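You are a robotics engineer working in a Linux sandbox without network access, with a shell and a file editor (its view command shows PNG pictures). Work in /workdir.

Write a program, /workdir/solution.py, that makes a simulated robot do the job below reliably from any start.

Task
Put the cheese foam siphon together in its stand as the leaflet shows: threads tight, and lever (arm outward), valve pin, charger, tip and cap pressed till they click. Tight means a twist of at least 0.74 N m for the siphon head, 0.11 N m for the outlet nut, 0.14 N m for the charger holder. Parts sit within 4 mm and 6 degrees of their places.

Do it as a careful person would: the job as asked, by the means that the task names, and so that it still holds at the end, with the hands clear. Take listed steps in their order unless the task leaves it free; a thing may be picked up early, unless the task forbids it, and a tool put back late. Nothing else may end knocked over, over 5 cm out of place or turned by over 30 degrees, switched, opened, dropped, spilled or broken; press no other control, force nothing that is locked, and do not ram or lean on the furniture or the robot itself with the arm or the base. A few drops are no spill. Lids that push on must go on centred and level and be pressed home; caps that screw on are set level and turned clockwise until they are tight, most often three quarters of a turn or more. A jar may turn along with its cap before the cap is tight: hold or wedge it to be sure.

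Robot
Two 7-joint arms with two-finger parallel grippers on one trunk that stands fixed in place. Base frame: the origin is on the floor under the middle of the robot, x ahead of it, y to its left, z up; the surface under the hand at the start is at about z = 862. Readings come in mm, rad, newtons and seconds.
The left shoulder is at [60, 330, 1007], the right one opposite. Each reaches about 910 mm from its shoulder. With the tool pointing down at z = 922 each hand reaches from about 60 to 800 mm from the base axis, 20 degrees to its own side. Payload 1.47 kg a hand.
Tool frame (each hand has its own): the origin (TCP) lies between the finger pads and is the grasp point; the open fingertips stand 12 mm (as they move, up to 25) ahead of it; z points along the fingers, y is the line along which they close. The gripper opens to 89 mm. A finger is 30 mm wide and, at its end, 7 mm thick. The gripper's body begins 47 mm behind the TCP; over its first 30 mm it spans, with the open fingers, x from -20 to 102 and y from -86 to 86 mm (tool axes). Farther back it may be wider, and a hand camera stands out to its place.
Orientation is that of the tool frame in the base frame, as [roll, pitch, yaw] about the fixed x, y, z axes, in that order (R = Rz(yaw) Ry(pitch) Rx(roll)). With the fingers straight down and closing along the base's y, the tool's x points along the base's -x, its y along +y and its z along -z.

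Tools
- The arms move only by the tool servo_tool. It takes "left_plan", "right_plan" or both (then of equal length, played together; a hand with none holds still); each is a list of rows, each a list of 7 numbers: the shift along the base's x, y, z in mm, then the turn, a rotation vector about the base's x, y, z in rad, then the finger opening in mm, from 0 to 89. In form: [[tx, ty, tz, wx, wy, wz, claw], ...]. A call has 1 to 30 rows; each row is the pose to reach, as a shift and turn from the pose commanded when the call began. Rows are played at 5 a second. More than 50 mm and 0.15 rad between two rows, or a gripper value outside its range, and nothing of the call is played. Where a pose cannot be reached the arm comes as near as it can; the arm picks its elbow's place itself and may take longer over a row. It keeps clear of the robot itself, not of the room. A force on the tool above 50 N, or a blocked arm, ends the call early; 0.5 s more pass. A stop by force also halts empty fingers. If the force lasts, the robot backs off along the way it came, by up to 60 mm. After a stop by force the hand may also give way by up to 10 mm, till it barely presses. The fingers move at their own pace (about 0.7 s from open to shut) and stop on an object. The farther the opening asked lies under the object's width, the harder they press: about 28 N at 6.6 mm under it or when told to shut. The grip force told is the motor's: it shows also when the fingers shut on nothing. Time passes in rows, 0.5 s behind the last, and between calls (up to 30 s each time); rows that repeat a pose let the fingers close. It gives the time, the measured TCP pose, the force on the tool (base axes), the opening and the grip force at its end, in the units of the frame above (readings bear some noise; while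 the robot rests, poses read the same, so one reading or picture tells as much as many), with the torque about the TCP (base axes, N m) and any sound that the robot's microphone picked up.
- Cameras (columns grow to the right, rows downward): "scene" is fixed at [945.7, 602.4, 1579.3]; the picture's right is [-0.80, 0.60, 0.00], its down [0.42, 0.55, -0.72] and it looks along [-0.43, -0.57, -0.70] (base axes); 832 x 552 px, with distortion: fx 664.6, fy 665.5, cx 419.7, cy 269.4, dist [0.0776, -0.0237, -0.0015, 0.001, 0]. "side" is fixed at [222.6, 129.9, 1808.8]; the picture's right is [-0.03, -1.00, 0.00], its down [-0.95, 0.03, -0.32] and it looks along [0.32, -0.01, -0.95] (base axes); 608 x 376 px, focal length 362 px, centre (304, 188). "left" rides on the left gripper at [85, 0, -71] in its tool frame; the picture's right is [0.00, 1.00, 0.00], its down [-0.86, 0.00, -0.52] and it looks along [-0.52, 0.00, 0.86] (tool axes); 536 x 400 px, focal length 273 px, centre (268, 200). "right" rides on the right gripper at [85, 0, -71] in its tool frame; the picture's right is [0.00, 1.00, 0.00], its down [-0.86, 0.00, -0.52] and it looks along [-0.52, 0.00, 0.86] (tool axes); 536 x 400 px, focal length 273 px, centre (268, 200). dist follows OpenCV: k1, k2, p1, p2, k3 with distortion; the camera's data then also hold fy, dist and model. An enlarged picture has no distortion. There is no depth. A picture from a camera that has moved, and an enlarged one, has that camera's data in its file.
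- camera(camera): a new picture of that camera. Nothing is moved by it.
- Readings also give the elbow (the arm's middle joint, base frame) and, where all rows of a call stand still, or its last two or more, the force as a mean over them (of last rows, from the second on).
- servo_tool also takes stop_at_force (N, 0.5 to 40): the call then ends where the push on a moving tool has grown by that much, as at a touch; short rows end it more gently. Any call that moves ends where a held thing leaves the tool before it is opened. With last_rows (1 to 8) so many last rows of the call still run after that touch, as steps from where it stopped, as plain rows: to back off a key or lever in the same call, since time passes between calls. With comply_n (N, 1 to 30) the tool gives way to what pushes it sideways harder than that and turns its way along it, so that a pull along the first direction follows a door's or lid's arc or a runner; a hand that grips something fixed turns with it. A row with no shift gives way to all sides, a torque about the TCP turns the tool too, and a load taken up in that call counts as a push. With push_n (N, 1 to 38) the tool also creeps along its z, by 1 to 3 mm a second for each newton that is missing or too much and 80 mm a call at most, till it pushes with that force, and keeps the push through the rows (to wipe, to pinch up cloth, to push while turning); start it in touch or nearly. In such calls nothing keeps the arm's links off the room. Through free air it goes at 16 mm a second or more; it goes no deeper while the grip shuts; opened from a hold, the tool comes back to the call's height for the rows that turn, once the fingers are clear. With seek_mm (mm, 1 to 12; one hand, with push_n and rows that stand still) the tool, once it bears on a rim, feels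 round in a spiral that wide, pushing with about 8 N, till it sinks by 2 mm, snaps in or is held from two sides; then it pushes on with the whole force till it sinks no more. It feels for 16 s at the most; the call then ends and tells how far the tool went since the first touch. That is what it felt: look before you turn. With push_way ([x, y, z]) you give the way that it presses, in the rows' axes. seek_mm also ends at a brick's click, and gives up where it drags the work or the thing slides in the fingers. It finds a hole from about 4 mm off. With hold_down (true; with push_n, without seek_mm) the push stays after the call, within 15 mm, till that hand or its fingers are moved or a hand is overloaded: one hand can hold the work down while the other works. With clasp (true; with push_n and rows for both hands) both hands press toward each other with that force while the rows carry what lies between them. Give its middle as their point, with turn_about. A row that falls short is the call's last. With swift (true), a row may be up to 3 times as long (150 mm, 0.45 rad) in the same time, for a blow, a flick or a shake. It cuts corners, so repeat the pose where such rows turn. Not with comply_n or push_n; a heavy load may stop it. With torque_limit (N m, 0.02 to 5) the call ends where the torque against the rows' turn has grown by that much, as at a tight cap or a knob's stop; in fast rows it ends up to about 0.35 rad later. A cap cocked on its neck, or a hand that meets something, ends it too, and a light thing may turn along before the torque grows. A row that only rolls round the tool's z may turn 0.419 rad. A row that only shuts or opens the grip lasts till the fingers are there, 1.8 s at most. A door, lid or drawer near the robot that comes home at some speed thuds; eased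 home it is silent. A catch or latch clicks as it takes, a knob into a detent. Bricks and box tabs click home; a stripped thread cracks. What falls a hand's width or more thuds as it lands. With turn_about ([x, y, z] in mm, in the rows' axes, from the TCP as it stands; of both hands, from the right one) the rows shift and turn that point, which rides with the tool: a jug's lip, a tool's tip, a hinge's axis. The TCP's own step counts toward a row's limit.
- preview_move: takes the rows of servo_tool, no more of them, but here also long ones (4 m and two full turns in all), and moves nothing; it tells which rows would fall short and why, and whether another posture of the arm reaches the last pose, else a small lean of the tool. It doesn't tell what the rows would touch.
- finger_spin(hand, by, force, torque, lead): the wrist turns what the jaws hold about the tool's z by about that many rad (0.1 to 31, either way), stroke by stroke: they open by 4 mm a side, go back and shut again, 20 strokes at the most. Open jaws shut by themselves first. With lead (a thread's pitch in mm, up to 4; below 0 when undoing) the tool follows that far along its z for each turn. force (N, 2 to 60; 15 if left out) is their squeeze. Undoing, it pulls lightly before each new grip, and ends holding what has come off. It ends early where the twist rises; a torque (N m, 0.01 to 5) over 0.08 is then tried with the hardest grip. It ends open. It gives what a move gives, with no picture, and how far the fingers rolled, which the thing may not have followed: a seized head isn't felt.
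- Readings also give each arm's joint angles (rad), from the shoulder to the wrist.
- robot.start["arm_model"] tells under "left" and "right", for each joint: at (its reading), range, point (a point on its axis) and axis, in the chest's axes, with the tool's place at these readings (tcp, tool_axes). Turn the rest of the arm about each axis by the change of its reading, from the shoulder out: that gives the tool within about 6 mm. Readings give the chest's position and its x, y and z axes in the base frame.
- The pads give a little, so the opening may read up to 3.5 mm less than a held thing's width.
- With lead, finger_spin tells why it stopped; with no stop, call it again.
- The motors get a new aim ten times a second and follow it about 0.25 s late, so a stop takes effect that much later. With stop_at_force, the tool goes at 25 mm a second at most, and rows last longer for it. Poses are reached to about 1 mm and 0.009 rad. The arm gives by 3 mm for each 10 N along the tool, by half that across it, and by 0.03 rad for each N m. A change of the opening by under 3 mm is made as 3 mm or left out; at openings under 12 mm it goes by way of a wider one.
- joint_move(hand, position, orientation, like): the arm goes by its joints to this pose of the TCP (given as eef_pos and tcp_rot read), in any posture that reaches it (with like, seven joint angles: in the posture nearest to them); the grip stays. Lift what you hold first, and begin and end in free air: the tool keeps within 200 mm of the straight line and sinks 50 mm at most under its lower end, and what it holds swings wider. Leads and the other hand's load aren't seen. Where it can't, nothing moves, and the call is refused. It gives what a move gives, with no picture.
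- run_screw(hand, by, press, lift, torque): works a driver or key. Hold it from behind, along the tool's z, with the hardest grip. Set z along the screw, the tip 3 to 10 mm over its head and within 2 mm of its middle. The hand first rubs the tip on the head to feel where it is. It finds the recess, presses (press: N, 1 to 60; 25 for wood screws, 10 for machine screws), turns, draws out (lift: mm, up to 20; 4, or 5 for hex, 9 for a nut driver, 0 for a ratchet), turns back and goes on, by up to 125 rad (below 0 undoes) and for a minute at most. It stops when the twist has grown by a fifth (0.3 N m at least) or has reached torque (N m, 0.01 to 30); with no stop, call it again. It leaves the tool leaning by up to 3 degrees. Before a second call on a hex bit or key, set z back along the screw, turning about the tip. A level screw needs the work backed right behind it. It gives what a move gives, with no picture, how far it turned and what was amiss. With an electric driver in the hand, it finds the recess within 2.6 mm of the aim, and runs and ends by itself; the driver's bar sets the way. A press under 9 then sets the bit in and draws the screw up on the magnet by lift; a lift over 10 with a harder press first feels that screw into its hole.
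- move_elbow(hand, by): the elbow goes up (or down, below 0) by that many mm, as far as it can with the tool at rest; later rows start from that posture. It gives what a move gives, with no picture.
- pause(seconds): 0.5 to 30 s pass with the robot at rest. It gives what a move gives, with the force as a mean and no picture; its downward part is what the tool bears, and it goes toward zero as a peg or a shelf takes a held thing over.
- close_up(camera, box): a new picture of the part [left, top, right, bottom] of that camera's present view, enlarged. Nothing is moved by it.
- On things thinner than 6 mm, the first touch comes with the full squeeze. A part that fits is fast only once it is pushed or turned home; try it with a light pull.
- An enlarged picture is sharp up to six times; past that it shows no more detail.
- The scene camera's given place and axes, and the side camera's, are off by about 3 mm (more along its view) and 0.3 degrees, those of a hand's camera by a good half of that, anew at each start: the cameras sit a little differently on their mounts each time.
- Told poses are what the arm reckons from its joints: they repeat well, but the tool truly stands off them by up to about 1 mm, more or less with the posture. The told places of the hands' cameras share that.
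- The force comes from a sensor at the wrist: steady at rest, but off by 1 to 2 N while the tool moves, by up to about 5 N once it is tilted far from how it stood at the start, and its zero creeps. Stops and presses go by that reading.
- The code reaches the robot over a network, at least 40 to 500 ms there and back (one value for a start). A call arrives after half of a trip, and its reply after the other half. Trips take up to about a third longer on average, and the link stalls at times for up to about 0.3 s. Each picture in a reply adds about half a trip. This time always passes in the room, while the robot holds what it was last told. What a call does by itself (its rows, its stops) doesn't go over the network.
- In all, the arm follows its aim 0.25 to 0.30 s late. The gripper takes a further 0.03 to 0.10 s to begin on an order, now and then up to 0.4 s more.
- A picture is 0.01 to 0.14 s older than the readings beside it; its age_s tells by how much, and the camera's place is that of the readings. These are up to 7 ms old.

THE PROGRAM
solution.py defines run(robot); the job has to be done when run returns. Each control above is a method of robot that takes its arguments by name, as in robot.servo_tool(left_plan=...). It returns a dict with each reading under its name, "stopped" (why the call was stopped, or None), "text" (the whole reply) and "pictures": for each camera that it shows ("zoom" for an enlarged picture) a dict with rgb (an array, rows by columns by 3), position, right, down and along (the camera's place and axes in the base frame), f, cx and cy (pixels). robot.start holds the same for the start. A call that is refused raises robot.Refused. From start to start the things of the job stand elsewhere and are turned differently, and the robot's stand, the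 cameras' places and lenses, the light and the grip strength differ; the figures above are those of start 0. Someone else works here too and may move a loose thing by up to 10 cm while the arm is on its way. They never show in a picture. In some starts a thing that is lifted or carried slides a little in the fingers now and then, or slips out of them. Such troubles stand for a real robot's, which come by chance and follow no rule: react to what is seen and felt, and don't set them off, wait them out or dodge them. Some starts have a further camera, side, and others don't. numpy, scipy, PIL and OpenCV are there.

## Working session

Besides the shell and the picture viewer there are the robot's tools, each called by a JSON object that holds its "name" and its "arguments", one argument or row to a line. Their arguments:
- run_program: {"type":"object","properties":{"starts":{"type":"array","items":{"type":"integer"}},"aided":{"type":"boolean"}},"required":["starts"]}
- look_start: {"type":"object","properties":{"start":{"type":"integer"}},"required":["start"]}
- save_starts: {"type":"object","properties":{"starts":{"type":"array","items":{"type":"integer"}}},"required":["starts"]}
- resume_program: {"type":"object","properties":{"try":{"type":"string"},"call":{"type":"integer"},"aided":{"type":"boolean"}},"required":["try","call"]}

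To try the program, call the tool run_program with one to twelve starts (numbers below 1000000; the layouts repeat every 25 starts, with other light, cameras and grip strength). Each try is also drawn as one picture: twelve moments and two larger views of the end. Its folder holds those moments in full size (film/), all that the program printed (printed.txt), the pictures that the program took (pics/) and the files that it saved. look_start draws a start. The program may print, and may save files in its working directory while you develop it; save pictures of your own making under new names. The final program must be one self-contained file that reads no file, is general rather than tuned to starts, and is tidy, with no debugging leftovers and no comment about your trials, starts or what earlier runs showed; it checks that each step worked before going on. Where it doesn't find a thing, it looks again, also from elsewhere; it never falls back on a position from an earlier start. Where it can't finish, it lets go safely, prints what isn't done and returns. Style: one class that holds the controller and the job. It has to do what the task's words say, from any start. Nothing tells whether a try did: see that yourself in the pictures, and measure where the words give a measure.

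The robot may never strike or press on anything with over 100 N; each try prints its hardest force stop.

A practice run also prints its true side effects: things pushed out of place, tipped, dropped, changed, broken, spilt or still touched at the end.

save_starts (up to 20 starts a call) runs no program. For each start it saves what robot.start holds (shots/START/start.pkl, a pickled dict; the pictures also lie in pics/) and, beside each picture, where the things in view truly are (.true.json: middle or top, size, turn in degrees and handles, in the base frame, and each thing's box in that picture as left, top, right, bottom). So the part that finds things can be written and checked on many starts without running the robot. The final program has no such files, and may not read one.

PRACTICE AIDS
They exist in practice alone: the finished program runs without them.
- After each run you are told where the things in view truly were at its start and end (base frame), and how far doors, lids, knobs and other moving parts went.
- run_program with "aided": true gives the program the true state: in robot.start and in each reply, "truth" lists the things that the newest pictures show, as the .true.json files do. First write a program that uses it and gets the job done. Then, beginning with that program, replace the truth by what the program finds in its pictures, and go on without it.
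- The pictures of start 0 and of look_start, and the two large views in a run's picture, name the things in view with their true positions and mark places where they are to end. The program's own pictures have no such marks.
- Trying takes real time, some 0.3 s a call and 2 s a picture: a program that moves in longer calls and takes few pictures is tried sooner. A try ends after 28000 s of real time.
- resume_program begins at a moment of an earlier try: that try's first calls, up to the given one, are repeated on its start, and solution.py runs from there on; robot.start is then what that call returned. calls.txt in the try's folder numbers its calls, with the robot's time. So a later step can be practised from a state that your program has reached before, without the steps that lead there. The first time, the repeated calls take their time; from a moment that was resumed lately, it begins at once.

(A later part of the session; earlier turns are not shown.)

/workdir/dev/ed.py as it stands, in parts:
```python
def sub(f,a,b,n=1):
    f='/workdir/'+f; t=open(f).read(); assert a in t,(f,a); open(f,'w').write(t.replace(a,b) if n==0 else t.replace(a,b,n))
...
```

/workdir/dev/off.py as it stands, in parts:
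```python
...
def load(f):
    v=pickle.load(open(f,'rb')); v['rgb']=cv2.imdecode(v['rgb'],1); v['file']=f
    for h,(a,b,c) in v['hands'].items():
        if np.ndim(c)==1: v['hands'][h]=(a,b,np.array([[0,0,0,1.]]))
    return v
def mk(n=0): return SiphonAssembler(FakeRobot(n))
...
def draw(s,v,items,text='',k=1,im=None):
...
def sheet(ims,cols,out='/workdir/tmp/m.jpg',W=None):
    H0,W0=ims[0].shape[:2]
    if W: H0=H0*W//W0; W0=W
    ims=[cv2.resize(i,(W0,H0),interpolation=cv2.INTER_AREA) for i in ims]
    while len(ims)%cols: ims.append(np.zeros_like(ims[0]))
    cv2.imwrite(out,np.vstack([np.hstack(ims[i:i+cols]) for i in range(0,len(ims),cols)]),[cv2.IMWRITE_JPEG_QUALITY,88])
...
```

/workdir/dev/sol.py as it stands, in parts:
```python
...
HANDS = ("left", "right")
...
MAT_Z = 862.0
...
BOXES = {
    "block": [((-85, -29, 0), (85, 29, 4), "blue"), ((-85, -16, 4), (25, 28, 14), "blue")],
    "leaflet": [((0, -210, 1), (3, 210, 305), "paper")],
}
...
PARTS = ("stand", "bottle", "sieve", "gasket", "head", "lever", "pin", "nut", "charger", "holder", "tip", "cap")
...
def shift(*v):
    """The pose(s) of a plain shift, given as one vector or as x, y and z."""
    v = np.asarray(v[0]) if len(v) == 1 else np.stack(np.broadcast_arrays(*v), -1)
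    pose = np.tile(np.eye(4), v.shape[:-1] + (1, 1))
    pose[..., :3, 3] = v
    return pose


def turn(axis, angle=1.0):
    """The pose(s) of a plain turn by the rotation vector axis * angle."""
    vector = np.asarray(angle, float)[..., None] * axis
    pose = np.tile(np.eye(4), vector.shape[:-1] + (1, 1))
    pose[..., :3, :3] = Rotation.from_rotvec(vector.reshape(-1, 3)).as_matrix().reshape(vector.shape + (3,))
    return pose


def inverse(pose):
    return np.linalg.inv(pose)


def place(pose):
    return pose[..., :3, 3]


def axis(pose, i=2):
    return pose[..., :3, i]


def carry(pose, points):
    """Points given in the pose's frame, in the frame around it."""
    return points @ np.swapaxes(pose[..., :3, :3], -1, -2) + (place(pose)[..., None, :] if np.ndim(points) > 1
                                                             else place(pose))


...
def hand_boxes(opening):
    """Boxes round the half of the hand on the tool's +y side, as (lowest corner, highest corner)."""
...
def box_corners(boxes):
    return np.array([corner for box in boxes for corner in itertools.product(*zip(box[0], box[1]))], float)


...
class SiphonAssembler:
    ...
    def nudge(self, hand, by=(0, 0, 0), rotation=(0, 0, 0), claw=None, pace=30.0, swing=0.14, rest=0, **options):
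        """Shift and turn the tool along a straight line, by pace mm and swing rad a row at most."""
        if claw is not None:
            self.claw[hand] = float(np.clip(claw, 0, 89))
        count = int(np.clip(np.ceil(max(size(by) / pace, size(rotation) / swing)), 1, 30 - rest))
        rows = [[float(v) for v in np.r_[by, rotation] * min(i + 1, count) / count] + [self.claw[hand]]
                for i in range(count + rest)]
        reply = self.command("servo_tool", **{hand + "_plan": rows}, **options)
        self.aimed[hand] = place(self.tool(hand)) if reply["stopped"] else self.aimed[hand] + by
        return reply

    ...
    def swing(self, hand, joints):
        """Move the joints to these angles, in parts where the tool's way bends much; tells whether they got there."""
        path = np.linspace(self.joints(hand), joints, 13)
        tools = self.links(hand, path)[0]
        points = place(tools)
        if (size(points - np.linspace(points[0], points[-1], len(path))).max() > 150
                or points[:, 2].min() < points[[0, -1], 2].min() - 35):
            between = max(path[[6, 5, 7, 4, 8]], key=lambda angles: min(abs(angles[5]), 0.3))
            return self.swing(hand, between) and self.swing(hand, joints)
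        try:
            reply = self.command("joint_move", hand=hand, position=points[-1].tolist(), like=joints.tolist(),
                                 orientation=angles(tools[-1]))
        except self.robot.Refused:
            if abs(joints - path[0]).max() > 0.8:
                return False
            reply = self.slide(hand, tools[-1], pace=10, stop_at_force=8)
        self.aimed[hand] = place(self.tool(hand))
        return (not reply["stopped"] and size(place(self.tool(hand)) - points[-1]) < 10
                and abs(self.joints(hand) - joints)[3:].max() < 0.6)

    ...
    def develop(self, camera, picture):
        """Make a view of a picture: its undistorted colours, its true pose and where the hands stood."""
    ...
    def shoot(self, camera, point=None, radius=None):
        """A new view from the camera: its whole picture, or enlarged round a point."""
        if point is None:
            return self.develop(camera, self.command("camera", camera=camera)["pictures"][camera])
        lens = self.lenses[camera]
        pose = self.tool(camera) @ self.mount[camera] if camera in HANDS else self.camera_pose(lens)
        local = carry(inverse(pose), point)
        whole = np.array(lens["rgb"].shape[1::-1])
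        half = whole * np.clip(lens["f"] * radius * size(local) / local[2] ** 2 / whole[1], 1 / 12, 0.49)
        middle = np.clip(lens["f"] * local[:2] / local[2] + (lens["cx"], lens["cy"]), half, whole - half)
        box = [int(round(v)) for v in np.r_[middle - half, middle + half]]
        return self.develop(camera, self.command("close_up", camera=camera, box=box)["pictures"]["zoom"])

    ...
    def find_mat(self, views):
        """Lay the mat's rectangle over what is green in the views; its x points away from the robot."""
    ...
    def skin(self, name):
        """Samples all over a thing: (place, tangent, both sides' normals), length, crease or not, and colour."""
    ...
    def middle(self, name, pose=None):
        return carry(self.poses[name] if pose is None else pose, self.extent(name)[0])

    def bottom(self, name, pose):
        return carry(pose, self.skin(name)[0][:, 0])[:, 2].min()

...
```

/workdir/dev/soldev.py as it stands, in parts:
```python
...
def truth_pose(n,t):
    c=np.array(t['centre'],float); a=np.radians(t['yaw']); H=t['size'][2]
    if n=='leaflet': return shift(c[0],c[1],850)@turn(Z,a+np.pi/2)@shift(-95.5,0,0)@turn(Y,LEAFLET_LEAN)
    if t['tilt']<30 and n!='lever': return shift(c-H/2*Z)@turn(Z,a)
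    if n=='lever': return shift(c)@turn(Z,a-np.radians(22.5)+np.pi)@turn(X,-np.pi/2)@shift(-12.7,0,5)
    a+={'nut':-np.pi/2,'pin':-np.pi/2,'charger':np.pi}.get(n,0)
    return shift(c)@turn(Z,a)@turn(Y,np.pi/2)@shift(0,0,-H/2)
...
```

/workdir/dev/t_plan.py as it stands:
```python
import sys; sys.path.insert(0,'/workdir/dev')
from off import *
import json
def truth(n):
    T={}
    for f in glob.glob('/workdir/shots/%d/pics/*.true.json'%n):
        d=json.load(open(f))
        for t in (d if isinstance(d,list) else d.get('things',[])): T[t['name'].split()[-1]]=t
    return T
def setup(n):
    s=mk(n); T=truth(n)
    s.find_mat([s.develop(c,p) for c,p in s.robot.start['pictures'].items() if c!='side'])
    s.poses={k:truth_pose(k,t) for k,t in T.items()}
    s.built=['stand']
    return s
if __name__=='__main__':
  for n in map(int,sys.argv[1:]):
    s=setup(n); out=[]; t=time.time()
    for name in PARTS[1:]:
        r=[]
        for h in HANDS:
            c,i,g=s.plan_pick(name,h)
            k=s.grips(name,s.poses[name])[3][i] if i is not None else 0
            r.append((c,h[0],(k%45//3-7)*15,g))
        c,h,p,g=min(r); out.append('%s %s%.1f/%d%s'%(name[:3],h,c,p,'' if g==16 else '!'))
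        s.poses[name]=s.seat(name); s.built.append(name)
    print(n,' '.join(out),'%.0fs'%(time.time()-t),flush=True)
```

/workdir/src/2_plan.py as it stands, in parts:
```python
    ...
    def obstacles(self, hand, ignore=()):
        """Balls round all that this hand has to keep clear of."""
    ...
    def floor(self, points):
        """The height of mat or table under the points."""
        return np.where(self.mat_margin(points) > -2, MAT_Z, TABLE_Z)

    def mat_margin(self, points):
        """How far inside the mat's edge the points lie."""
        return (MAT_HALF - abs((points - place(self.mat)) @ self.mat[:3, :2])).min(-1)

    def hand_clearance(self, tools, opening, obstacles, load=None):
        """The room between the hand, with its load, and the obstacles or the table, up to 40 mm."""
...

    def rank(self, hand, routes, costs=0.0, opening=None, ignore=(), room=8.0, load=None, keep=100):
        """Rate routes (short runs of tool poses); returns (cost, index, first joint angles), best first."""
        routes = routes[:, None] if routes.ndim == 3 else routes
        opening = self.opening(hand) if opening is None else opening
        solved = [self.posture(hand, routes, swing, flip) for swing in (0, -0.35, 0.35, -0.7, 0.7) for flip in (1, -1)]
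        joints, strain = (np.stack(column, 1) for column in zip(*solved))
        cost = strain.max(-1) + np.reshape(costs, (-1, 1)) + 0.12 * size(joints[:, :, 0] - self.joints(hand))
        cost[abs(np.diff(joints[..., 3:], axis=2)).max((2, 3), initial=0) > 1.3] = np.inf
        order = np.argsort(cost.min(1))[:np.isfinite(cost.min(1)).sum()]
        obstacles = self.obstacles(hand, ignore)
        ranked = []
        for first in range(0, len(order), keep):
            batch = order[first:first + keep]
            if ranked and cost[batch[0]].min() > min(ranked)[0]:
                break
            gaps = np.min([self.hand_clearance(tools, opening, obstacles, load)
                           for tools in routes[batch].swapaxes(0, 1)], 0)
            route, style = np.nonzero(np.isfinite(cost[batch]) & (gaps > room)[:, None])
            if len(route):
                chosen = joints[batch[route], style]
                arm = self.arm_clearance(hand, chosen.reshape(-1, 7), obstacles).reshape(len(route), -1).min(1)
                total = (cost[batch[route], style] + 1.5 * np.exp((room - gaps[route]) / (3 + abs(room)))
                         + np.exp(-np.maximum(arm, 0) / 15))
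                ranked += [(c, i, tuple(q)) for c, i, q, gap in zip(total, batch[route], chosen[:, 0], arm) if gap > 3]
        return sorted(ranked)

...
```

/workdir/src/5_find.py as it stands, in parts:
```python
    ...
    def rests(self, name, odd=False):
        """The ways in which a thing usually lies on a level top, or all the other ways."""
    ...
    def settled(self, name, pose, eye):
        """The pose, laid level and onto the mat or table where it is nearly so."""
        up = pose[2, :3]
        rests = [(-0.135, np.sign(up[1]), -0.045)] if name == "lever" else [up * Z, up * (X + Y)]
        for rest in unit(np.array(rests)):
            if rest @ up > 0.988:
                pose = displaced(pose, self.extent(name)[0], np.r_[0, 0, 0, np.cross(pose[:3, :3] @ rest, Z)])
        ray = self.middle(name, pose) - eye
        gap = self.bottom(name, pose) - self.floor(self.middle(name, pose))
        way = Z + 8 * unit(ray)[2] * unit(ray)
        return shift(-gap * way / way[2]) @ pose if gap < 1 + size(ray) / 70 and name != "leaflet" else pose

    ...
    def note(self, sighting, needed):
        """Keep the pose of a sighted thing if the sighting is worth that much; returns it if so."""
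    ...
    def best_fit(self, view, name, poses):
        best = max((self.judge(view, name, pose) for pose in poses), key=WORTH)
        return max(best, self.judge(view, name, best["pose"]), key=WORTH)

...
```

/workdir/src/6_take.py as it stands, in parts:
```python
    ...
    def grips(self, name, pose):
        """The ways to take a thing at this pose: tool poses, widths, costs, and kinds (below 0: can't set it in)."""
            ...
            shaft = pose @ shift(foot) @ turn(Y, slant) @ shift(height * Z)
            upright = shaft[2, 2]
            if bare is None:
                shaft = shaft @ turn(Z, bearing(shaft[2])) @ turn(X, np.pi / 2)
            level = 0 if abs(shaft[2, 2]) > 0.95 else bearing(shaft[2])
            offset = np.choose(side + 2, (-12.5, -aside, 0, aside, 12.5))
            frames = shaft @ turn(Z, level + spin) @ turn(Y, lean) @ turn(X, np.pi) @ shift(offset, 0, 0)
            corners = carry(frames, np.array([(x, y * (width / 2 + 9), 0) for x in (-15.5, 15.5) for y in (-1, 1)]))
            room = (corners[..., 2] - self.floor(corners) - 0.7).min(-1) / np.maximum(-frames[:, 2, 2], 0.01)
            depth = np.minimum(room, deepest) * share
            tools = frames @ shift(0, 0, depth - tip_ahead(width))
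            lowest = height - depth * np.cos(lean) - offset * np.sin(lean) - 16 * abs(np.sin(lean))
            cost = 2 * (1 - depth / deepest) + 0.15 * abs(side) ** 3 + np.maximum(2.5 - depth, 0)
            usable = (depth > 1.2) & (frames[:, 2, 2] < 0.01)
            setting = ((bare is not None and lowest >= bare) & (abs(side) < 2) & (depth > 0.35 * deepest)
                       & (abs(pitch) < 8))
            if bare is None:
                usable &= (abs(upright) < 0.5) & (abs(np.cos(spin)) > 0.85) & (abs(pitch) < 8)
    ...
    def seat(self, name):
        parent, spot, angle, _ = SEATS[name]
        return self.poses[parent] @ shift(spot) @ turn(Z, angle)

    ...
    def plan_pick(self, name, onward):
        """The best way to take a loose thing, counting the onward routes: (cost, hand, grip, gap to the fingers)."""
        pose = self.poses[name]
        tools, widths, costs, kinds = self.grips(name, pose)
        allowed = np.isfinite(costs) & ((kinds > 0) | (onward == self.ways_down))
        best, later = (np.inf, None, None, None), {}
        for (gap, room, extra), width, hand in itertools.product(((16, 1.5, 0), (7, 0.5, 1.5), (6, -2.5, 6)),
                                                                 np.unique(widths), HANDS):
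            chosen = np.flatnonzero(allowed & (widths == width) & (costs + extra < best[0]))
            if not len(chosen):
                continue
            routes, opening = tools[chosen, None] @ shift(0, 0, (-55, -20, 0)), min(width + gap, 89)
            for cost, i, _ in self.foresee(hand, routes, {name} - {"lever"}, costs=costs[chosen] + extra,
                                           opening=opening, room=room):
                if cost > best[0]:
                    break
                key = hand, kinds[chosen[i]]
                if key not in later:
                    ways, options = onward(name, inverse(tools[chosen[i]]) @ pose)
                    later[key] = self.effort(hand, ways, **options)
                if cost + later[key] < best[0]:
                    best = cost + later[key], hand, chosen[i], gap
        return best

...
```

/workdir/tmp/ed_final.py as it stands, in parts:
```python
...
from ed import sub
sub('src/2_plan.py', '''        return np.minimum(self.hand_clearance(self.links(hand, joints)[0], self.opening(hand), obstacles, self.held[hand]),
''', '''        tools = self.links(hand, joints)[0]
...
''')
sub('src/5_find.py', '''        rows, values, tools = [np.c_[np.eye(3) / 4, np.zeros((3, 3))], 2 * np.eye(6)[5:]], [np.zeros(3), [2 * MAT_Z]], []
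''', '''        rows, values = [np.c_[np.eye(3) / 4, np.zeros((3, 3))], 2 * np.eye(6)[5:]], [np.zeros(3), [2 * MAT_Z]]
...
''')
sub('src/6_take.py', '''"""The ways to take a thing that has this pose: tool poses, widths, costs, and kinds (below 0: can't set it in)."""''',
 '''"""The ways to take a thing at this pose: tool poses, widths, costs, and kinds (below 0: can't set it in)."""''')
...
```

```bash
cd /workdir && cat dev/mont.py | head -30; ls runs/025_start24/pics | grep png | tr '\n' ' ' | cut -c1-1500; echo; awk '{print $1,$2,$4}' runs/025_start24/calls.txt | sed -n '330,674p' | awk '{if($3!=p){printf "\n%s@%s %s",$1,$2,$3; n=0} else printf "."; p=$3}' | tr '\n' ' ' | sed 's/close_up/cu/g; s/joint_move/jm/g; s/servo_tool/SV/g'; cat runs/025_start24/pics/005_zoom.json
```

```text
import sys,glob,pickle,cv2,numpy as np,os
# mont.py out cols width files...
out,cols,W=sys.argv[1],int(sys.argv[2]),int(sys.argv[3])
ims=[]
for f in sys.argv[4:]:
    im=pickle.load(open(f,'rb'))['rgb'] if f.endswith('pkl') else cv2.imread(f)[:,:,::-1]
    im=(im if im.ndim==3 else cv2.imdecode(im,1))[:,:,::-1]
    im=(255*(im/255.)**0.6).astype(np.uint8)
    H=W*400//536; k=min(W/im.shape[1],H/im.shape[0])
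    im=cv2.resize(im,None,fx=k,fy=k,interpolation=cv2.INTER_AREA if k<1 else cv2.INTER_CUBIC)[:H,:W]
    t=np.zeros((H,W,3),np.uint8); t[:im.shape[0],:im.shape[1]]=im
    cv2.putText(t,os.path.basename(f)[:-4],(4,16),0,0.5,(0,255,255),1); ims.append(t)
while len(ims)%cols: ims.append(np.zeros_like(ims[0]))
cv2.imwrite(out,np.vstack([np.hstack(ims[i:i+cols]) for i in range(0,len(ims),cols)]),[cv2.IMWRITE_JPEG_QUALITY,88] if out.endswith('jpg') else [])
000_left.png 000_right.png 000_scene.png 000_side.png 005_zoom.png 007_zoom.png 008_zoom.png 009_zoom.png 010_zoom.png 013_zoom.png 014_zoom.png 015_zoom.png 016_zoom.png 018_zoom.png 019_zoom.png 021_zoom.png 022_zoom.png 023_zoom.png 024_zoom.png 025_zoom.png 027_zoom.png 028_zoom.png 030_zoom.png 031_zoom.png 032_zoom.png 033_zoom.png 035_zoom.png 036_zoom.png 037_zoom.png 039_zoom.png 040_zoom.png 041_zoom.png 042_zoom.png 043_zoom.png 044_zoom.png 046_zoom.png 047_zoom.png 048_zoom.png 049_zoom.png 050_zoom.png 051_zoom.png 052_zoom.png 054_zoom.png 055_zoom.png 056_zoom.png 057_zoom.png 058_zoom.png 062_zoom.png 066_zoom.png 069_zoom.png 072_zoom.png 074_zoom.png 078_zoom.png 081_zoom.png 084_zoom.png 088_zoom.png 093_zoom.png 104_zoom.png 106_zoom.png 109_zoom.png 119_zoom.png 122_zoom.png 125_zoom.png 135_zoom.png 139_zoom.png 142_zoom.png 151_zoom.png 153_zoom.png 158_zoom.png 168_zoom.png 170_zoom.png 175_zoom.png 185_zoom.png 187_zoom.png 191_zoom.png 201_zoom.png 205_zoom.png 208_zoom.png 224_zoom.png 266_zoom.png 272_zoom.png 275_zoom.png 279_zoom.png 281_zoom.png 282_zoom.png 283_zoom.png 284_zoom.png 285_zoom.png 286_zoom.png 287_zoom.png 288_zoom.png 289_zoom.png 290_zoom.png 292_zoom.png 293_zoom.png 294_zoom.png 295_zoom.png 299_zoom.png 300_zoom.png 301_zoom.png 302_zoom.png 303_zoom.png 305_zoom.png 306_zoom.png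 307_zoom.png 308_zoom.png 309_zoom.png 310_zoom.png 311_zoom.png 313_zoom.png 314_zoom.png 315_zoom.png 316_zoom.png 320_zoom.png 324_zoom.png 325

 330@670.5 cu.... 335@675.6 jm 336@675.9 cu... 340@679.0 SV 341@680.8 jm. 343@682.8 cu................ 360@740.9 jm.. 363@745.1 cu 364@754.5 SV 365@756.7 jm. 367@758.8 cu 368@763.4 SV.... 373@772.8 jm. 375@777.2 SV.... 380@785.8 jm. 382@789.4 SV 383@789.8 cu 384@792.4 SV.... 389@800.4 cu 390@804.7 jm 391@806.4 SV 392@809.5 jm 393@809.8 cu 394@815.0 SV.... 399@824.6 jm 400@825.0 cu 401@829.1 SV... 405@837.9 jm 406@839.0 SV 407@841.6 jm. 409@846.1 SV 410@846.5 cu 411@848.9 SV.... 416@855.2 cu 417@859.8 jm 418@860.9 SV 419@863.2 jm 420@863.6 cu 421@867.7 SV... 425@874.3 jm 426@875.4 SV 427@878.2 jm. 429@882.1 SV 430@882.4 cu 431@885.0 SV.... 436@891.7 cu 437@896.9 jm 438@898.0 SV 439@901.4 jm 440@901.7 cu 441@906.9 SV.... 446@916.1 jm 447@918.1 SV 448@920.8 jm. 450@923.6 SV 451@924.1 cu 452@927.5 SV.... 457@934.1 cu 458@938.6 jm 459@939.7 SV 460@942.4 jm 461@942.7 cu 462@956.3 SV 463@958.8 jm 464@959.1 cu.......... 475@970.8 SV 476@972.5 jm 477@972.9 cu... 481@975.9 SV 482@978.2 jm 483@978.6 cu..................... 505@1039.7 jm. 507@1041.6 cu 508@1047.0 jm 509@1047.3 cu... 513@1051.3 jm 514@1051.7 cu........................... 542@1144.2 jm. 544@1146.2 cu 545@1151.5 jm. 547@1154.7 cu 548@1159.1 jm 549@1159.4 cu... 553@1163.9 jm 554@1164.2 cu........................... 582@1252.2 jm. 584@1254.4 cu 585@1260.2 jm 586@1260.7 cu 587@1267.1 jm 588@1268.9 SV 589@1272.3 jm 590@1272.7 cu 591@1276.4 SV... 595@1287.8 jm 596@1289.5 SV 597@1291.6 jm 598@1291.9 cu 599@1296.0 SV.... 604@1308.1 jm 605@1308.4 cu.......... 616@1320.0 SV 617@1321.6 jm 618@1321.9 cu... 622@1325.3 SV 623@1327.7 jm 624@1328.0 cu..................... 646@1387.9 jm.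 648@1390.5 cu 649@1395.5 SV 650@1397.6 jm 651@1397.9 cu 652@1401.9 SV.... 657@1413.4 jm 658@1413.9 cu.......... 669@1426.3 jm. 671@1430.7 cu 672@1433.9 jm 673@1434.3 cu 674@1439.0 jm{"position": [527.4, 84.5, 1224.8], "right": [-0.7242, -0.6895, 0.0005], "down": [-0.4683, 0.4912, -0.7344], "along": [0.5062, -0.5321, -0.6787], "f": 545.2, "cx": 536.0, "cy": 400.0, "age_s": 0.043}
```

```bash
cd /workdir && python3 - <<'EOF'
import glob,json,numpy as np,os
fs=sorted(glob.glob('runs/025_start24/pics/*_zoom.json'))
calls=[l.split() for l in open('runs/025_start24/calls.txt') if 'close_up' in l]
print(len(fs),len(calls))
for f,c in zip(fs,calls):
    j=json.load(open(f)); p=np.array(j['position'])
    if int(c[0])>228 and p[2]<1120:
        w=536;h=400
        d=np.array(j['along'])+np.array(j['right'])*(268-j['cx'])/j['f']+np.array(j['down'])*(200-j['cy'])/j['f']
        q=p+d*(870-p[2])/d[2]
        if j['f']>560 or c[0] in ('383','389','393','400','410','416','420','430','436','440','451','457','461'): print(c[0],os.path.basename(f)[:3],p.round(),round(j['f']),q.round()[:2])
EOF
```

```text
348 348
241 279 [ 579. -118. 1014.] 994 [ 493. -142.]
246 285 [ 579. -118. 1014.] 1000 [ 490. -143.]
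247 286 [ 579. -118. 1014.] 1268 [ 361. -191.]
248 287 [ 579. -118. 1014.] 1268 [ 360. -206.]
249 288 [ 579. -118. 1014.] 1069 [ 436. -275.]
250 289 [ 579. -118. 1014.] 1038 [ 478. -158.]
251 290 [ 579. -118. 1014.] 1188 [ 400. -241.]
279 320 [ 496. -147. 1104.] 1340 [ 492. -143.]
283 324 [ 578. -118. 1016.] 982 [ 489. -144.]
288 329 [ 578. -118. 1016.] 1010 [ 490. -143.]
289 331 [ 578. -118. 1016.] 1293 [ 358. -186.]
290 332 [ 578. -118. 1016.] 1069 [ 440. -272.]
291 333 [ 578. -118. 1016.] 1198 [ 400. -230.]
292 334 [ 578. -118. 1016.] 1314 [ 397. -230.]
293 335 [ 578. -118. 1016.] 1293 [ 358. -201.]
320 364 [ 496. -147. 1104.] 1346 [ 492. -144.]
324 368 [ 577. -119. 1016.] 981 [ 489. -144.]
329 373 [ 577. -119. 1016.] 1008 [ 487. -141.]
330 374 [ 577. -119. 1016.] 1268 [ 357. -193.]
331 375 [ 577. -119. 1016.] 1059 [ 440. -272.]
332 376 [ 577. -119. 1016.] 1212 [ 393. -232.]
333 377 [ 577. -119. 1016.] 713 [ 550. -222.]
334 378 [ 577. -119. 1016.] 1298 [ 397. -230.]
363 409 [ 495. -146. 1104.] 1340 [ 492. -143.]
367 413 [ 585. -116. 1016.] 1000 [ 489. -144.]
393 440 [ 566.   57. 1011.] 1044 [463. 101.]
400 448 [ 400.  121. 1014.] 894 [459. 103.]
420 469 [ 567.   68. 1016.] 1029 [459. 103.]
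440 489 [5.360e+02 1.000e+00 1.011e+03] 1059 [461. 105.]
461 511 [ 520.   63. 1039.] 1022 [462. 103.]
464 515 [ 570.   82. 1015.] 1010 [464. 109.]
469 520 [ 570.   82. 1015.] 1036 [464. 109.]
470 521 [ 570.   82. 1015.] 1340 [355. 162.]
471 522 [ 570.   82. 1015.] 1293 [373. 172.]
472 523 [ 570.   82. 1015.] 1328 [353. 178.]
473 524 [ 570.   82. 1015.] 1328 [369. 154.]
474 525 [ 570.   82. 1015.] 1268 [395. 150.]
547 600 [ 288.   -4. 1100.] 1293 [284.  -5.]
584 639 [ 700.  416. 1094.] 1346 [698. 411.]
586 641 [ 474.  110. 1106.] 1353 [469. 109.]
590 645 [ 408.  128. 1013.] 894 [469. 110.]
598 653 [ 574.   76. 1015.] 1022 [465. 112.]
605 660 [ 540.    8. 1010.] 1051 [466. 113.]
610 666 [ 541.    8. 1010.] 1090 [467. 110.]
611 667 [ 541.    8. 1010.] 1536 [396. 226.]
612 668 [ 541.    8. 1010.] 1378 [451. 184.]
613 669 [ 541.    8. 1010.] 1225 [376.  98.]
614 670 [ 541.    8. 1010.] 1099 [376.  92.]
615 671 [ 541.    8. 1010.] 1169 [448. 126.]
648 705 [ 473.  110. 1105.] 1346 [469. 110.]
651 708 [ 552.   59. 1013.] 1010 [469. 109.]
658 715 [ 540.    9. 1008.] 1059 [467. 112.]
663 720 [ 540.    9. 1008.] 1082 [465. 108.]
664 721 [ 540.    9. 1008.] 1378 [450. 181.]
665 722 [ 540.    9. 1008.] 1218 [378.  98.]
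666 723 [ 540.    9. 1008.] 1538 [397. 225.]
667 724 [ 540.    9. 1008.] 1198 [454. 151.]
668 725 [ 540.    9. 1008.] 1298 [455. 151.]
```

```bash
cd /workdir && P=runs/025_start24/pics; ls $P | grep -E "^4[1-6].*png" | tr '\n' ' '; python3 dev/mont.py tmp/m24.jpg 4 400 $P/279_zoom.png $P/320_zoom.png $P/413_zoom.png $P/430_zoom.png $P/436_zoom.png $P/440_zoom.png $P/448_zoom.png $P/469_zoom.png $P/489_zoom.png $P/511_zoom.png $P/641_zoom.png $P/645_zoom.png 2>&1 | tail -3; cat dev/e7.py | head -60; wc -l dev/hook.py
```

```text
413_zoom.png 430_zoom.png 436_zoom.png 440_zoom.png 448_zoom.png 458_zoom.png 464_zoom.png 469_zoom.png def run(robot):
    s=Dev.resumed(robot) if 'SNAP' in globals() else Dev(robot)
    try:
        if s.done:
            s.done+=itertools.takewhile(s.install,PARTS[len(s.done):]); s.withdraw(); print(s.done)
        else: s.run()
        s.peek(*PARTS)
    except Exception: traceback.print_exc(file=sys.stdout)
    finish(s)
107 dev/hook.py
```

View /workdir/tmp/m24.jpg

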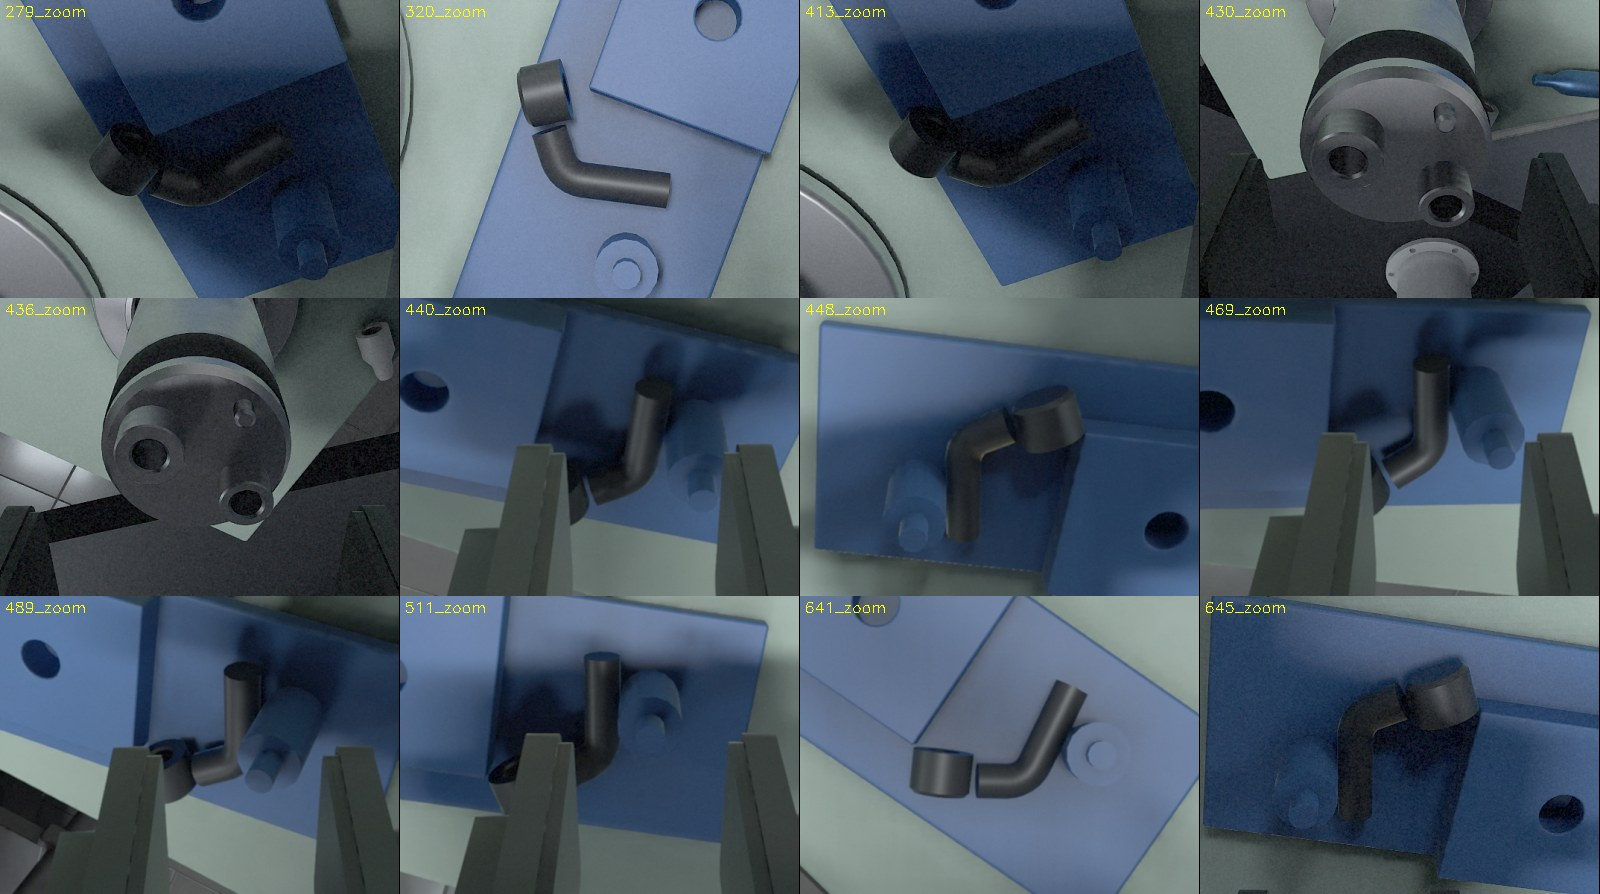

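{"name": "save_starts", "arguments": {
  "starts": [20,21,22,23,24]
}}

```text
shots/20: start.pkl, pics/000_scene.true.json, pics/000_right.true.json, pics/000_left.true.json, pics/000_side.true.json
shots/21: start.pkl, pics/000_scene.true.json, pics/000_right.true.json, pics/000_left.true.json, pics/000_side.true.json
shots/22: start.pkl, pics/000_scene.true.json, pics/000_right.true.json, pics/000_left.true.json, pics/000_side.true.json
shots/23: start.pkl, pics/000_scene.true.json, pics/000_right.true.json, pics/000_left.true.json, pics/000_side.true.json
shots/24: start.pkl, pics/000_scene.true.json, pics/000_right.true.json, pics/000_left.true.json, pics/000_side.true.json
```

```bash
cd /workdir; cat dev/dryall; cat dev/dry.py 2>/dev/null | head -90; cat dev/off.py | head -70; python3 -c "
import json
for t in json.load(open('shots/24/pics/000_scene.true.json')) if isinstance(json.load(open('shots/24/pics/000_scene.true.json')),list) else json.load(open('shots/24/pics/000_scene.true.json')).get('things',[]):
    if 'lever' in str(t) or 'block' in str(t): print(t)
"
```

```text
#!/bin/bash
cd /workdir; dev/mk >/dev/null; export OMP_NUM_THREADS=1 OPENBLAS_NUM_THREADS=1
echo "$@" | xargs -n1 -P2 python3 dev/dry.py > tmp/dry.txt 2>&1
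grep -v '^The siphon' tmp/dry.txt | sed 's/| [a-z]* [lr][012]\.[0-9]\/[-0-9]* /./g' | cut -c1-420
"""kinematic dry run of the planning on true poses"""
import sys; sys.path.insert(0,'/workdir/dev')
from off import *
from t_plan import truth
class Dry(SiphonAssembler):
    def __init__(s,n):
        super().__init__(FakeRobot(n)); s.T={k:truth_pose(k,t) for k,t in truth(n).items()}; s.out=[]; s.calls=0; s.n=n
        if os.path.exists('/workdir/tmp/poses%d.pkl'%n): s.T.update(pickle.load(open('/workdir/tmp/poses%d.pkl'%n,'rb')))
    def setq(s,h,q):
        t=s.links(h,q)[0]; s.state[h+'_joint angles']=list(q); s.state[h+'_eef_pos']=list(place(t)); s.state[h+'_tcp_rot']=angles(t)
    def command(s,c,**k):
        s.calls+=1
        if c=='joint_move': s.setq(k['hand'],np.array(k['like']))
        elif c=='servo_tool':
            h='left' if 'left_plan' in k else 'right'; t0=s.tool(h); q=s.joints(h)
            for row in k[h+'_plan'][::-1][::3][::-1]:
                goal=displaced(t0,np.zeros(3),np.array(row[:6]))
                for _ in range(8):
                    tools=s.links(h,q+np.r_[np.zeros((1,7)),1e-4*np.eye(7)])[0]
                    m=np.c_[(place(goal)-place(tools))/150,Rotation.from_matrix(goal[:3,:3]@tools[:,:3,:3].swapaxes(1,2)).as_rotvec()]
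                    if size(m[0])<1e-4: break
                    J=(m[0]-m[1:])/1e-4; q=np.clip(q+J@np.linalg.solve(J.T@J+1e-3*np.eye(6),m[0]),*s.limits[h].T)
            s.setq(h,q); f=sys._getframe(2)
            while f.f_code.co_name in('slide','steer'): f=f.f_back
            if size(place(s.tool(h)-goal))>2: s.out.append('SHORT(%s %.0f)'%(f.f_code.co_name,size(place(s.tool(h)-goal))))
            w=row[6]; g=0
            if f.f_code.co_name=='pick' and w in(0,28): w=SQUASHED.get(f.f_locals['name'],f.f_locals['width']); g=28
            elif f.f_code.co_name=='steady' and w==0: w=61; g=28
            elif s.held[h] : w=s.opening(h); g=28
            s.state[h+'_gripper_width']=w; s.state[h+'_grasp_force']=g
            if 'push_n' in k: s.clicks+=1
        return {'stopped':None,'text':''}
    def find_mat(s,v): s.mat=pickle.load(open('/workdir/tmp/mats.pkl','rb'))[s.n]; return True
    def find_leaflet(s): s.poses['leaflet']=s.T.get('leaflet',s.mat@shift(237,0,-12)@turn(Y,.52))
    def hunt(s,names):
        for k in set(names)&set(s.T): s.poses[k]=s.settled(k,s.T[k],place(s.T[k])+380*Z)
        return True
    def look_again(s,h,name,*a): return {'pose':s.poses[name]}
    def shoot(s,h,*a): return {'pose':s.tool(h)@s.mount[h]}
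    def measure(s,name,pose,spread,views):
        if len(views)<2+(name not in s.built): s.out.append('VIEWS%d'%len(views))
        return pose,[True,True]
    def reach(s,hand,routes,costs=0.0,**o):
        r=super().reach(hand,routes,costs,**o)
        if r is None:
            k=s.rank(hand,routes,costs,**o); ob=s.obstacles(hand); f=sys._getframe(1).f_code.co_name
            s.out.append('<%s %s n%d c%s>'%(f,hand[0],len(k),s.clearance(hand,np.array([s.joints(hand)]+[q[2] for q in k[:1]]),ob).round()))
            d={k:v for k,v in s.__dict__.items() if k not in('robot','cache','lenses')}
            pickle.dump((d,hand,routes,costs,o),open('/workdir/tmp/fail%d_%s.pkl'%(s.n,f),'wb'))
        return r
    def centre(s,*a): return True
    def likeness(s,*a): return [1]
    def sight(s,v,g,sp): return {'score':-size(twist(g['lever'],s.seat('lever')))}
    def read_turn(s,*a): return True
    def wind(s,h,name,stroke):
        if stroke!=STROKE: s.out.append('STROKE%.1f'%stroke)
        return True
    def plan_pick(s,name,onward):
        r=super().plan_pick(name,onward)
        if sys._getframe(1).f_code.co_name not in('put_down','in_the_way'):
            k=abs(s.grips(name,s.poses[name])[3][r[2]])-1 if r[1] else 57
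            s.out.append('%s%s %s%.1f/%d%s'%('| ' if onward==s.ways_in else '~',name[:3],(r[1] or '-')[0],r[0],(k%120//5-11)*15+1000*(k//120),'' if r[3]==16 else '!'))
        return r
for m in 'move_stand point_lever pick put_down line_up steady crown press screw turn_siphon calibrate make_room'.split():
    def w(s,*a,m=m):
        r=getattr(SiphonAssembler,m)(s,*a)
        if not r: s.out.append('FAIL-'+m)
        if m=='pick' and a[0]=='stand': s.out.append(str(s.site[:2].round()))
        return r
    setattr(Dry,m,w)
if __name__=='__main__':
    for n in map(int,sys.argv[1:]):
        s=Dry(n); t=time.time()
        try: s.run()
        except Exception: traceback.print_exc(-1,file=sys.stdout)
        print(n,' '.join(s.out),'calls',s.calls,'%.0fs'%(time.time()-t),flush=True)
import sys,glob,pickle,cv2,numpy as np,time,os
sys.path.insert(0,'/workdir/dev')
import soldev
from soldev import *
class FakeRobot:
    def __init__(s,n): s.start=pickle.load(open('/workdir/shots/%d/start.pkl'%(n%25 if n%25<20 else 0),'rb'))
    class Refused(Exception): pass
def load(f):
    v=pickle.load(open(f,'rb')); v['rgb']=cv2.imdecode(v['rgb'],1); v['file']=f
    for h,(a,b,c) in v['hands'].items():
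        if np.ndim(c)==1: v['hands'][h]=(a,b,np.array([[0,0,0,1.]]))
    return v
def mk(n=0): return SiphonAssembler(FakeRobot(n))
def runs(): return sorted(glob.glob('/workdir/runs/00[67]_start*'))
def startof(r): return int(r.split('start')[-1].split('/')[0])
def draw(s,v,items,text='',k=1,im=None):
    if im is None:
        im=(255*(v['rgb'][:,:,::-1]/255.)**0.6).astype(np.uint8)
        im=cv2.resize(im,None,fx=k,fy=k,interpolation=cv2.INTER_CUBIC)
    for name,pose,col in items:
        P=carry(pose,s.outline(name,pose,place(v['pose']))[0]) if isinstance(name,str) else carry(pose,name)
        for p in (s.project(v,P)+.5)*k-.5:
            if abs(p).max()<5000: cv2.circle(im,(int(round(p[0]*16)),int(round(p[1]*16))),14,col,-1,cv2.LINE_AA,4)
    cv2.putText(im,text,(4,16),0,0.5,(0,255,255),1)
    return im
def sheet(ims,cols,out='/workdir/tmp/m.jpg',W=None):
    H0,W0=ims[0].shape[:2]
    if W: H0=H0*W//W0; W0=W
    ims=[cv2.resize(i,(W0,H0),interpolation=cv2.INTER_AREA) for i in ims]
    while len(ims)%cols: ims.append(np.zeros_like(ims[0]))
    cv2.imwrite(out,np.vstack([np.hstack(ims[i:i+cols]) for i in range(0,len(ims),cols)]),[cv2.IMWRITE_JPEG_QUALITY,88])
def at(run,call):
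    s=mk(startof(run)); d=pickle.loads(pickle.load(open('/workdir/runs/%s/snaps.pkl'%run,'rb'))[call]); d.pop('lenses')
    s.__dict__.update(d); return s
def plan_view(s,text='',k=0.62):
    im=np.full((int(750*k),int(860*k),3),235,np.uint8)
    px=lambda p:(int((430-p[1])*k),int((950-p[0])*k))
    cv2.fillPoly(im,[np.array([px(carry(s.mat,np.r_[MAT_HALF*c,0])) for c in((1,1),(1,-1),(-1,-1),(-1,1))])],(200,230,200))
    for h in HANDS: cv2.circle(im,px(s.shoulder[h]),int(540*k),(255,150,150),1)
    for n,p in s.poses.items():
        for b in s.balls_at(n,p): cv2.circle(im,px(b),max(int(b[3]*k),1),(150,150,150),-1)
    for n,p in s.poses.items(): cv2.putText(im,n[:3],px(s.middle(n)+(-4,14,0)),0,.4,(0,0,200),1)
    cv2.putText(im,text,(4,16),0,.6,(0,0,0),1); return im
{'name': 'siphon lever', 'centre': [493.0, -141.0, 873.0], 'size': [14.0, 39.0, 31.0], 'yaw': -129.0, 'tilt': 93, 'foot_top_z': [862.0, 883.0], 'box': [403, 240, 420, 253]}
{'name': 'small drying block', 'centre': [526.0, -126.0, 878.0], 'size': [170.0, 58.0, 31.0], 'yaw': -140.0, 'tilt': 0, 'foot_top_z': [862.0, 893.0], 'box': [383, 227, 433, 287]}
```

```bash
cd /workdir && sed -i 's/%(n%25 if n%25<20 else 0)/%(n%25)/' dev/off.py && cat > tmp/ed2.py <<'EOF'
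import sys
sys.path.insert(0, 'dev')
from ed import sub
sub('src/2_plan.py', '''    def rank(self, hand, routes, costs=0.0, opening=None, ignore=(), room=8.0, load=None, keep=100):
        """Rate routes (short runs of tool poses); returns (cost, index, first joint angles), best first."""
''', '''    def rank(self, hand, routes, costs=0.0, opening=None, ignore=(), room=8.0, load=None, grasp=None, keep=100):
        """Rate routes (short runs of tool poses); returns (cost, index, first joint angles), best first.

        With grasp, a thing and its width, the fingers also need room to close on it at the route's end.
        """
''')
sub('src/2_plan.py', '''            route, style = np.nonzero(''', '''            if grasp:
                beside = self.obstacles(hand, (*ignore, grasp[0]))
                gaps = np.minimum(gaps, self.hand_clearance(routes[batch, -1], grasp[1], beside) + min(room, 0))
            route, style = np.nonzero(''')
sub('src/6_take.py', '''opening=opening, room=room):''', '''opening=opening, room=room, grasp=(name, width)):''')
sub('src/6_take.py', '''            room = (corners[..., 2] - self.floor(corners) - 0.7).min(-1) / np.maximum(-frames[:, 2, 2], 0.01)
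''', '''            ground = np.maximum(self.floor(corners), self.block_top(corners, -1))
            room = (corners[..., 2] - ground - 0.7).min(-1) / np.maximum(-frames[:, 2, 2], 0.01)
''')
sub('src/2_plan.py', '''    def mat_margin(self, points):''', '''    def block_top(self, points, margin):
        """The height of the drying block under those points that lie so far inside its steps' edges, else 0."""
        heights = np.zeros(points.shape[:-1])
        for low, high, _ in BOXES["block"] * ("block" in self.poses):
            local = carry(inverse(self.poses["block"]), points)
            heights[np.minimum(local - low, high - local)[..., :2].min(-1) > margin] = MAT_Z + high[2]
        return heights

    def mat_margin(self, points):''')
sub('src/5_find.py', '''"""The pose, laid level and onto the mat or table where it is nearly so."""''', '''"""The pose, laid level and onto the table, the mat or the block where it is nearly so."""''')
sub('src/5_find.py', '''        ray = self.middle(name, pose) - eye
        gap = self.bottom(name, pose) - self.floor(self.middle(name, pose))
''', '''        ray, points = self.middle(name, pose) - eye, carry(pose, self.skin(name)[0][:, 0])
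        ground = np.maximum(self.floor(self.middle(name, pose)), self.block_top(points, 4) * (name in PARTS[1:]))
        gap = (points[:, 2] - ground).min()
''')
EOF
python3 tmp/ed2.py && dev/mk e7 && cat > dev/t24.py <<'EOF'
import sys; sys.path.insert(0,'/workdir/dev')
from off import *
from t_plan import truth
import json
def view(s,n,cam):
    f='/workdir/runs/025_start24/pics/%03d_zoom'%n
    j=json.load(open(f+'.json')); j['rgb']=cv2.imread(f+'.png')[:,:,::-1].copy()
    v=s.develop(cam,j); v['hands']={}; return v
def setup():
    s=mk(24)
    s.find_mat([s.develop(c,s.lenses[c]) for c in ('scene',*HANDS)])
    T={k:truth_pose(k,t) for k,t in truth(24).items()}
    s.poses=dict(T); s.poses['leaflet']=T.get('leaflet',s.mat@shift(237,0,-12)@turn(Y,.52))
    s.site=place(T['stand']); s.built=['stand']
    for k in PARTS[1:5]: s.poses[k]=s.seat(k); s.built.append(k)
    s.mat_colour={'right':np.float32([150,175,150]),'left':np.float32([150,175,150])}
    return s,T
if __name__=='__main__':
    mats=pickle.load(open('/workdir/tmp/mats.pkl','rb'))
    for n in range(20,25):
        s=mk(n); s.find_mat([s.develop(c,s.lenses[c]) for c in ('scene',*HANDS)])
        if isinstance(mats,dict): mats[n]=s.mat
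        elif len(mats)<=n: mats.append(s.mat)
    pickle.dump(mats,open('/workdir/tmp/mats.pkl','wb'))
    s,T=setup(); ims=[]
    v=view(s,320,'right'); del s.poses['lever']
    b=s.best_fit(v,'block',[T['block'],T['block']@turn(Z,np.pi)]); print('block',b['worth'],b['score'],b['shown'],place(b['pose']),place(T['block']))
    best=s.best_fit(v,'lever',[shift(493,-141,866)@r for r in s.rests('lever')])
    print(best['worth'],best['score'],s.middle('lever',best['pose']),s.bottom('lever',best['pose']))
    s.note(best,0); L=s.poses['lever']; print(s.middle('lever'),s.bottom('lever',L))
    pickle.dump({'lever':L},open('/workdir/tmp/poses24.pkl','wb'))
    ims.append(draw(s,v,[('lever',L,(0,255,0)),('block',s.poses['block'],(0,0,255))]))
    for n in (279,324,368,413):
        w=view(s,n,'right'); r=s.best_fit(w,'lever',[L]); print(n,round(r['worth'],2),round(r['edges'],2),s.middle('lever',r['pose']).round(1))
    ims.append(draw(s,w,[('lever',r['pose'],(0,255,0)),('block',s.poses['block'],(0,0,255))]))
    for on in (s.ways_in,s.ways_down):
        t=time.time(); r=s.plan_pick('lever',on); print(r,time.time()-t)
        if r[1]:
            tools,widths,costs,kinds=s.grips('lever',L); k=abs(kinds[r[2]])-1
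            print('handle',k//120,'pitch',(k%120//5-11)*15,'side',k%5-2,'cost',costs[r[2]],axis(tools[r[2]]))
            bx=hand_boxes(widths[r[2]]+r[3])[:1].copy(); bx[0,0,2]=bx[0,1,2]
            c=box_corners(bx); c=np.concatenate([np.linspace(a,b,20) for a in c for b in c]); c=np.r_[c,c*(1,-1,1)]
            ims.append(draw(s,v,[(c,tools[r[2]],(0,255,255))]))
    sheet(ims,2)
EOF
python3 dev/t24.py
```

```text
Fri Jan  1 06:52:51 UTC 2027
block 0.7004787261808295 0.5155984870220648 0.44832943745581916 [ 525.29 -125.74  862.27] [ 526.  -126.   862.5]
0.583765728320167 0.6229473443987641 [ 492.24 -140.22  872.85] 867.0579644070448
[ 492.22 -140.2   871.81] 865.8310754363547
279 0.37 0.43 [ 493.3 -140.6  872.6]
324 0.38 0.42 [ 493.  -140.4  872.2]
368 0.4 0.42 [ 492.9 -140.4  872. ]
413 0.46 0.5 [ 493.1 -140.6  872.1]
(inf, None, None, None) 0.05878162384033203
(inf, None, None, None) 4.187556028366089
```

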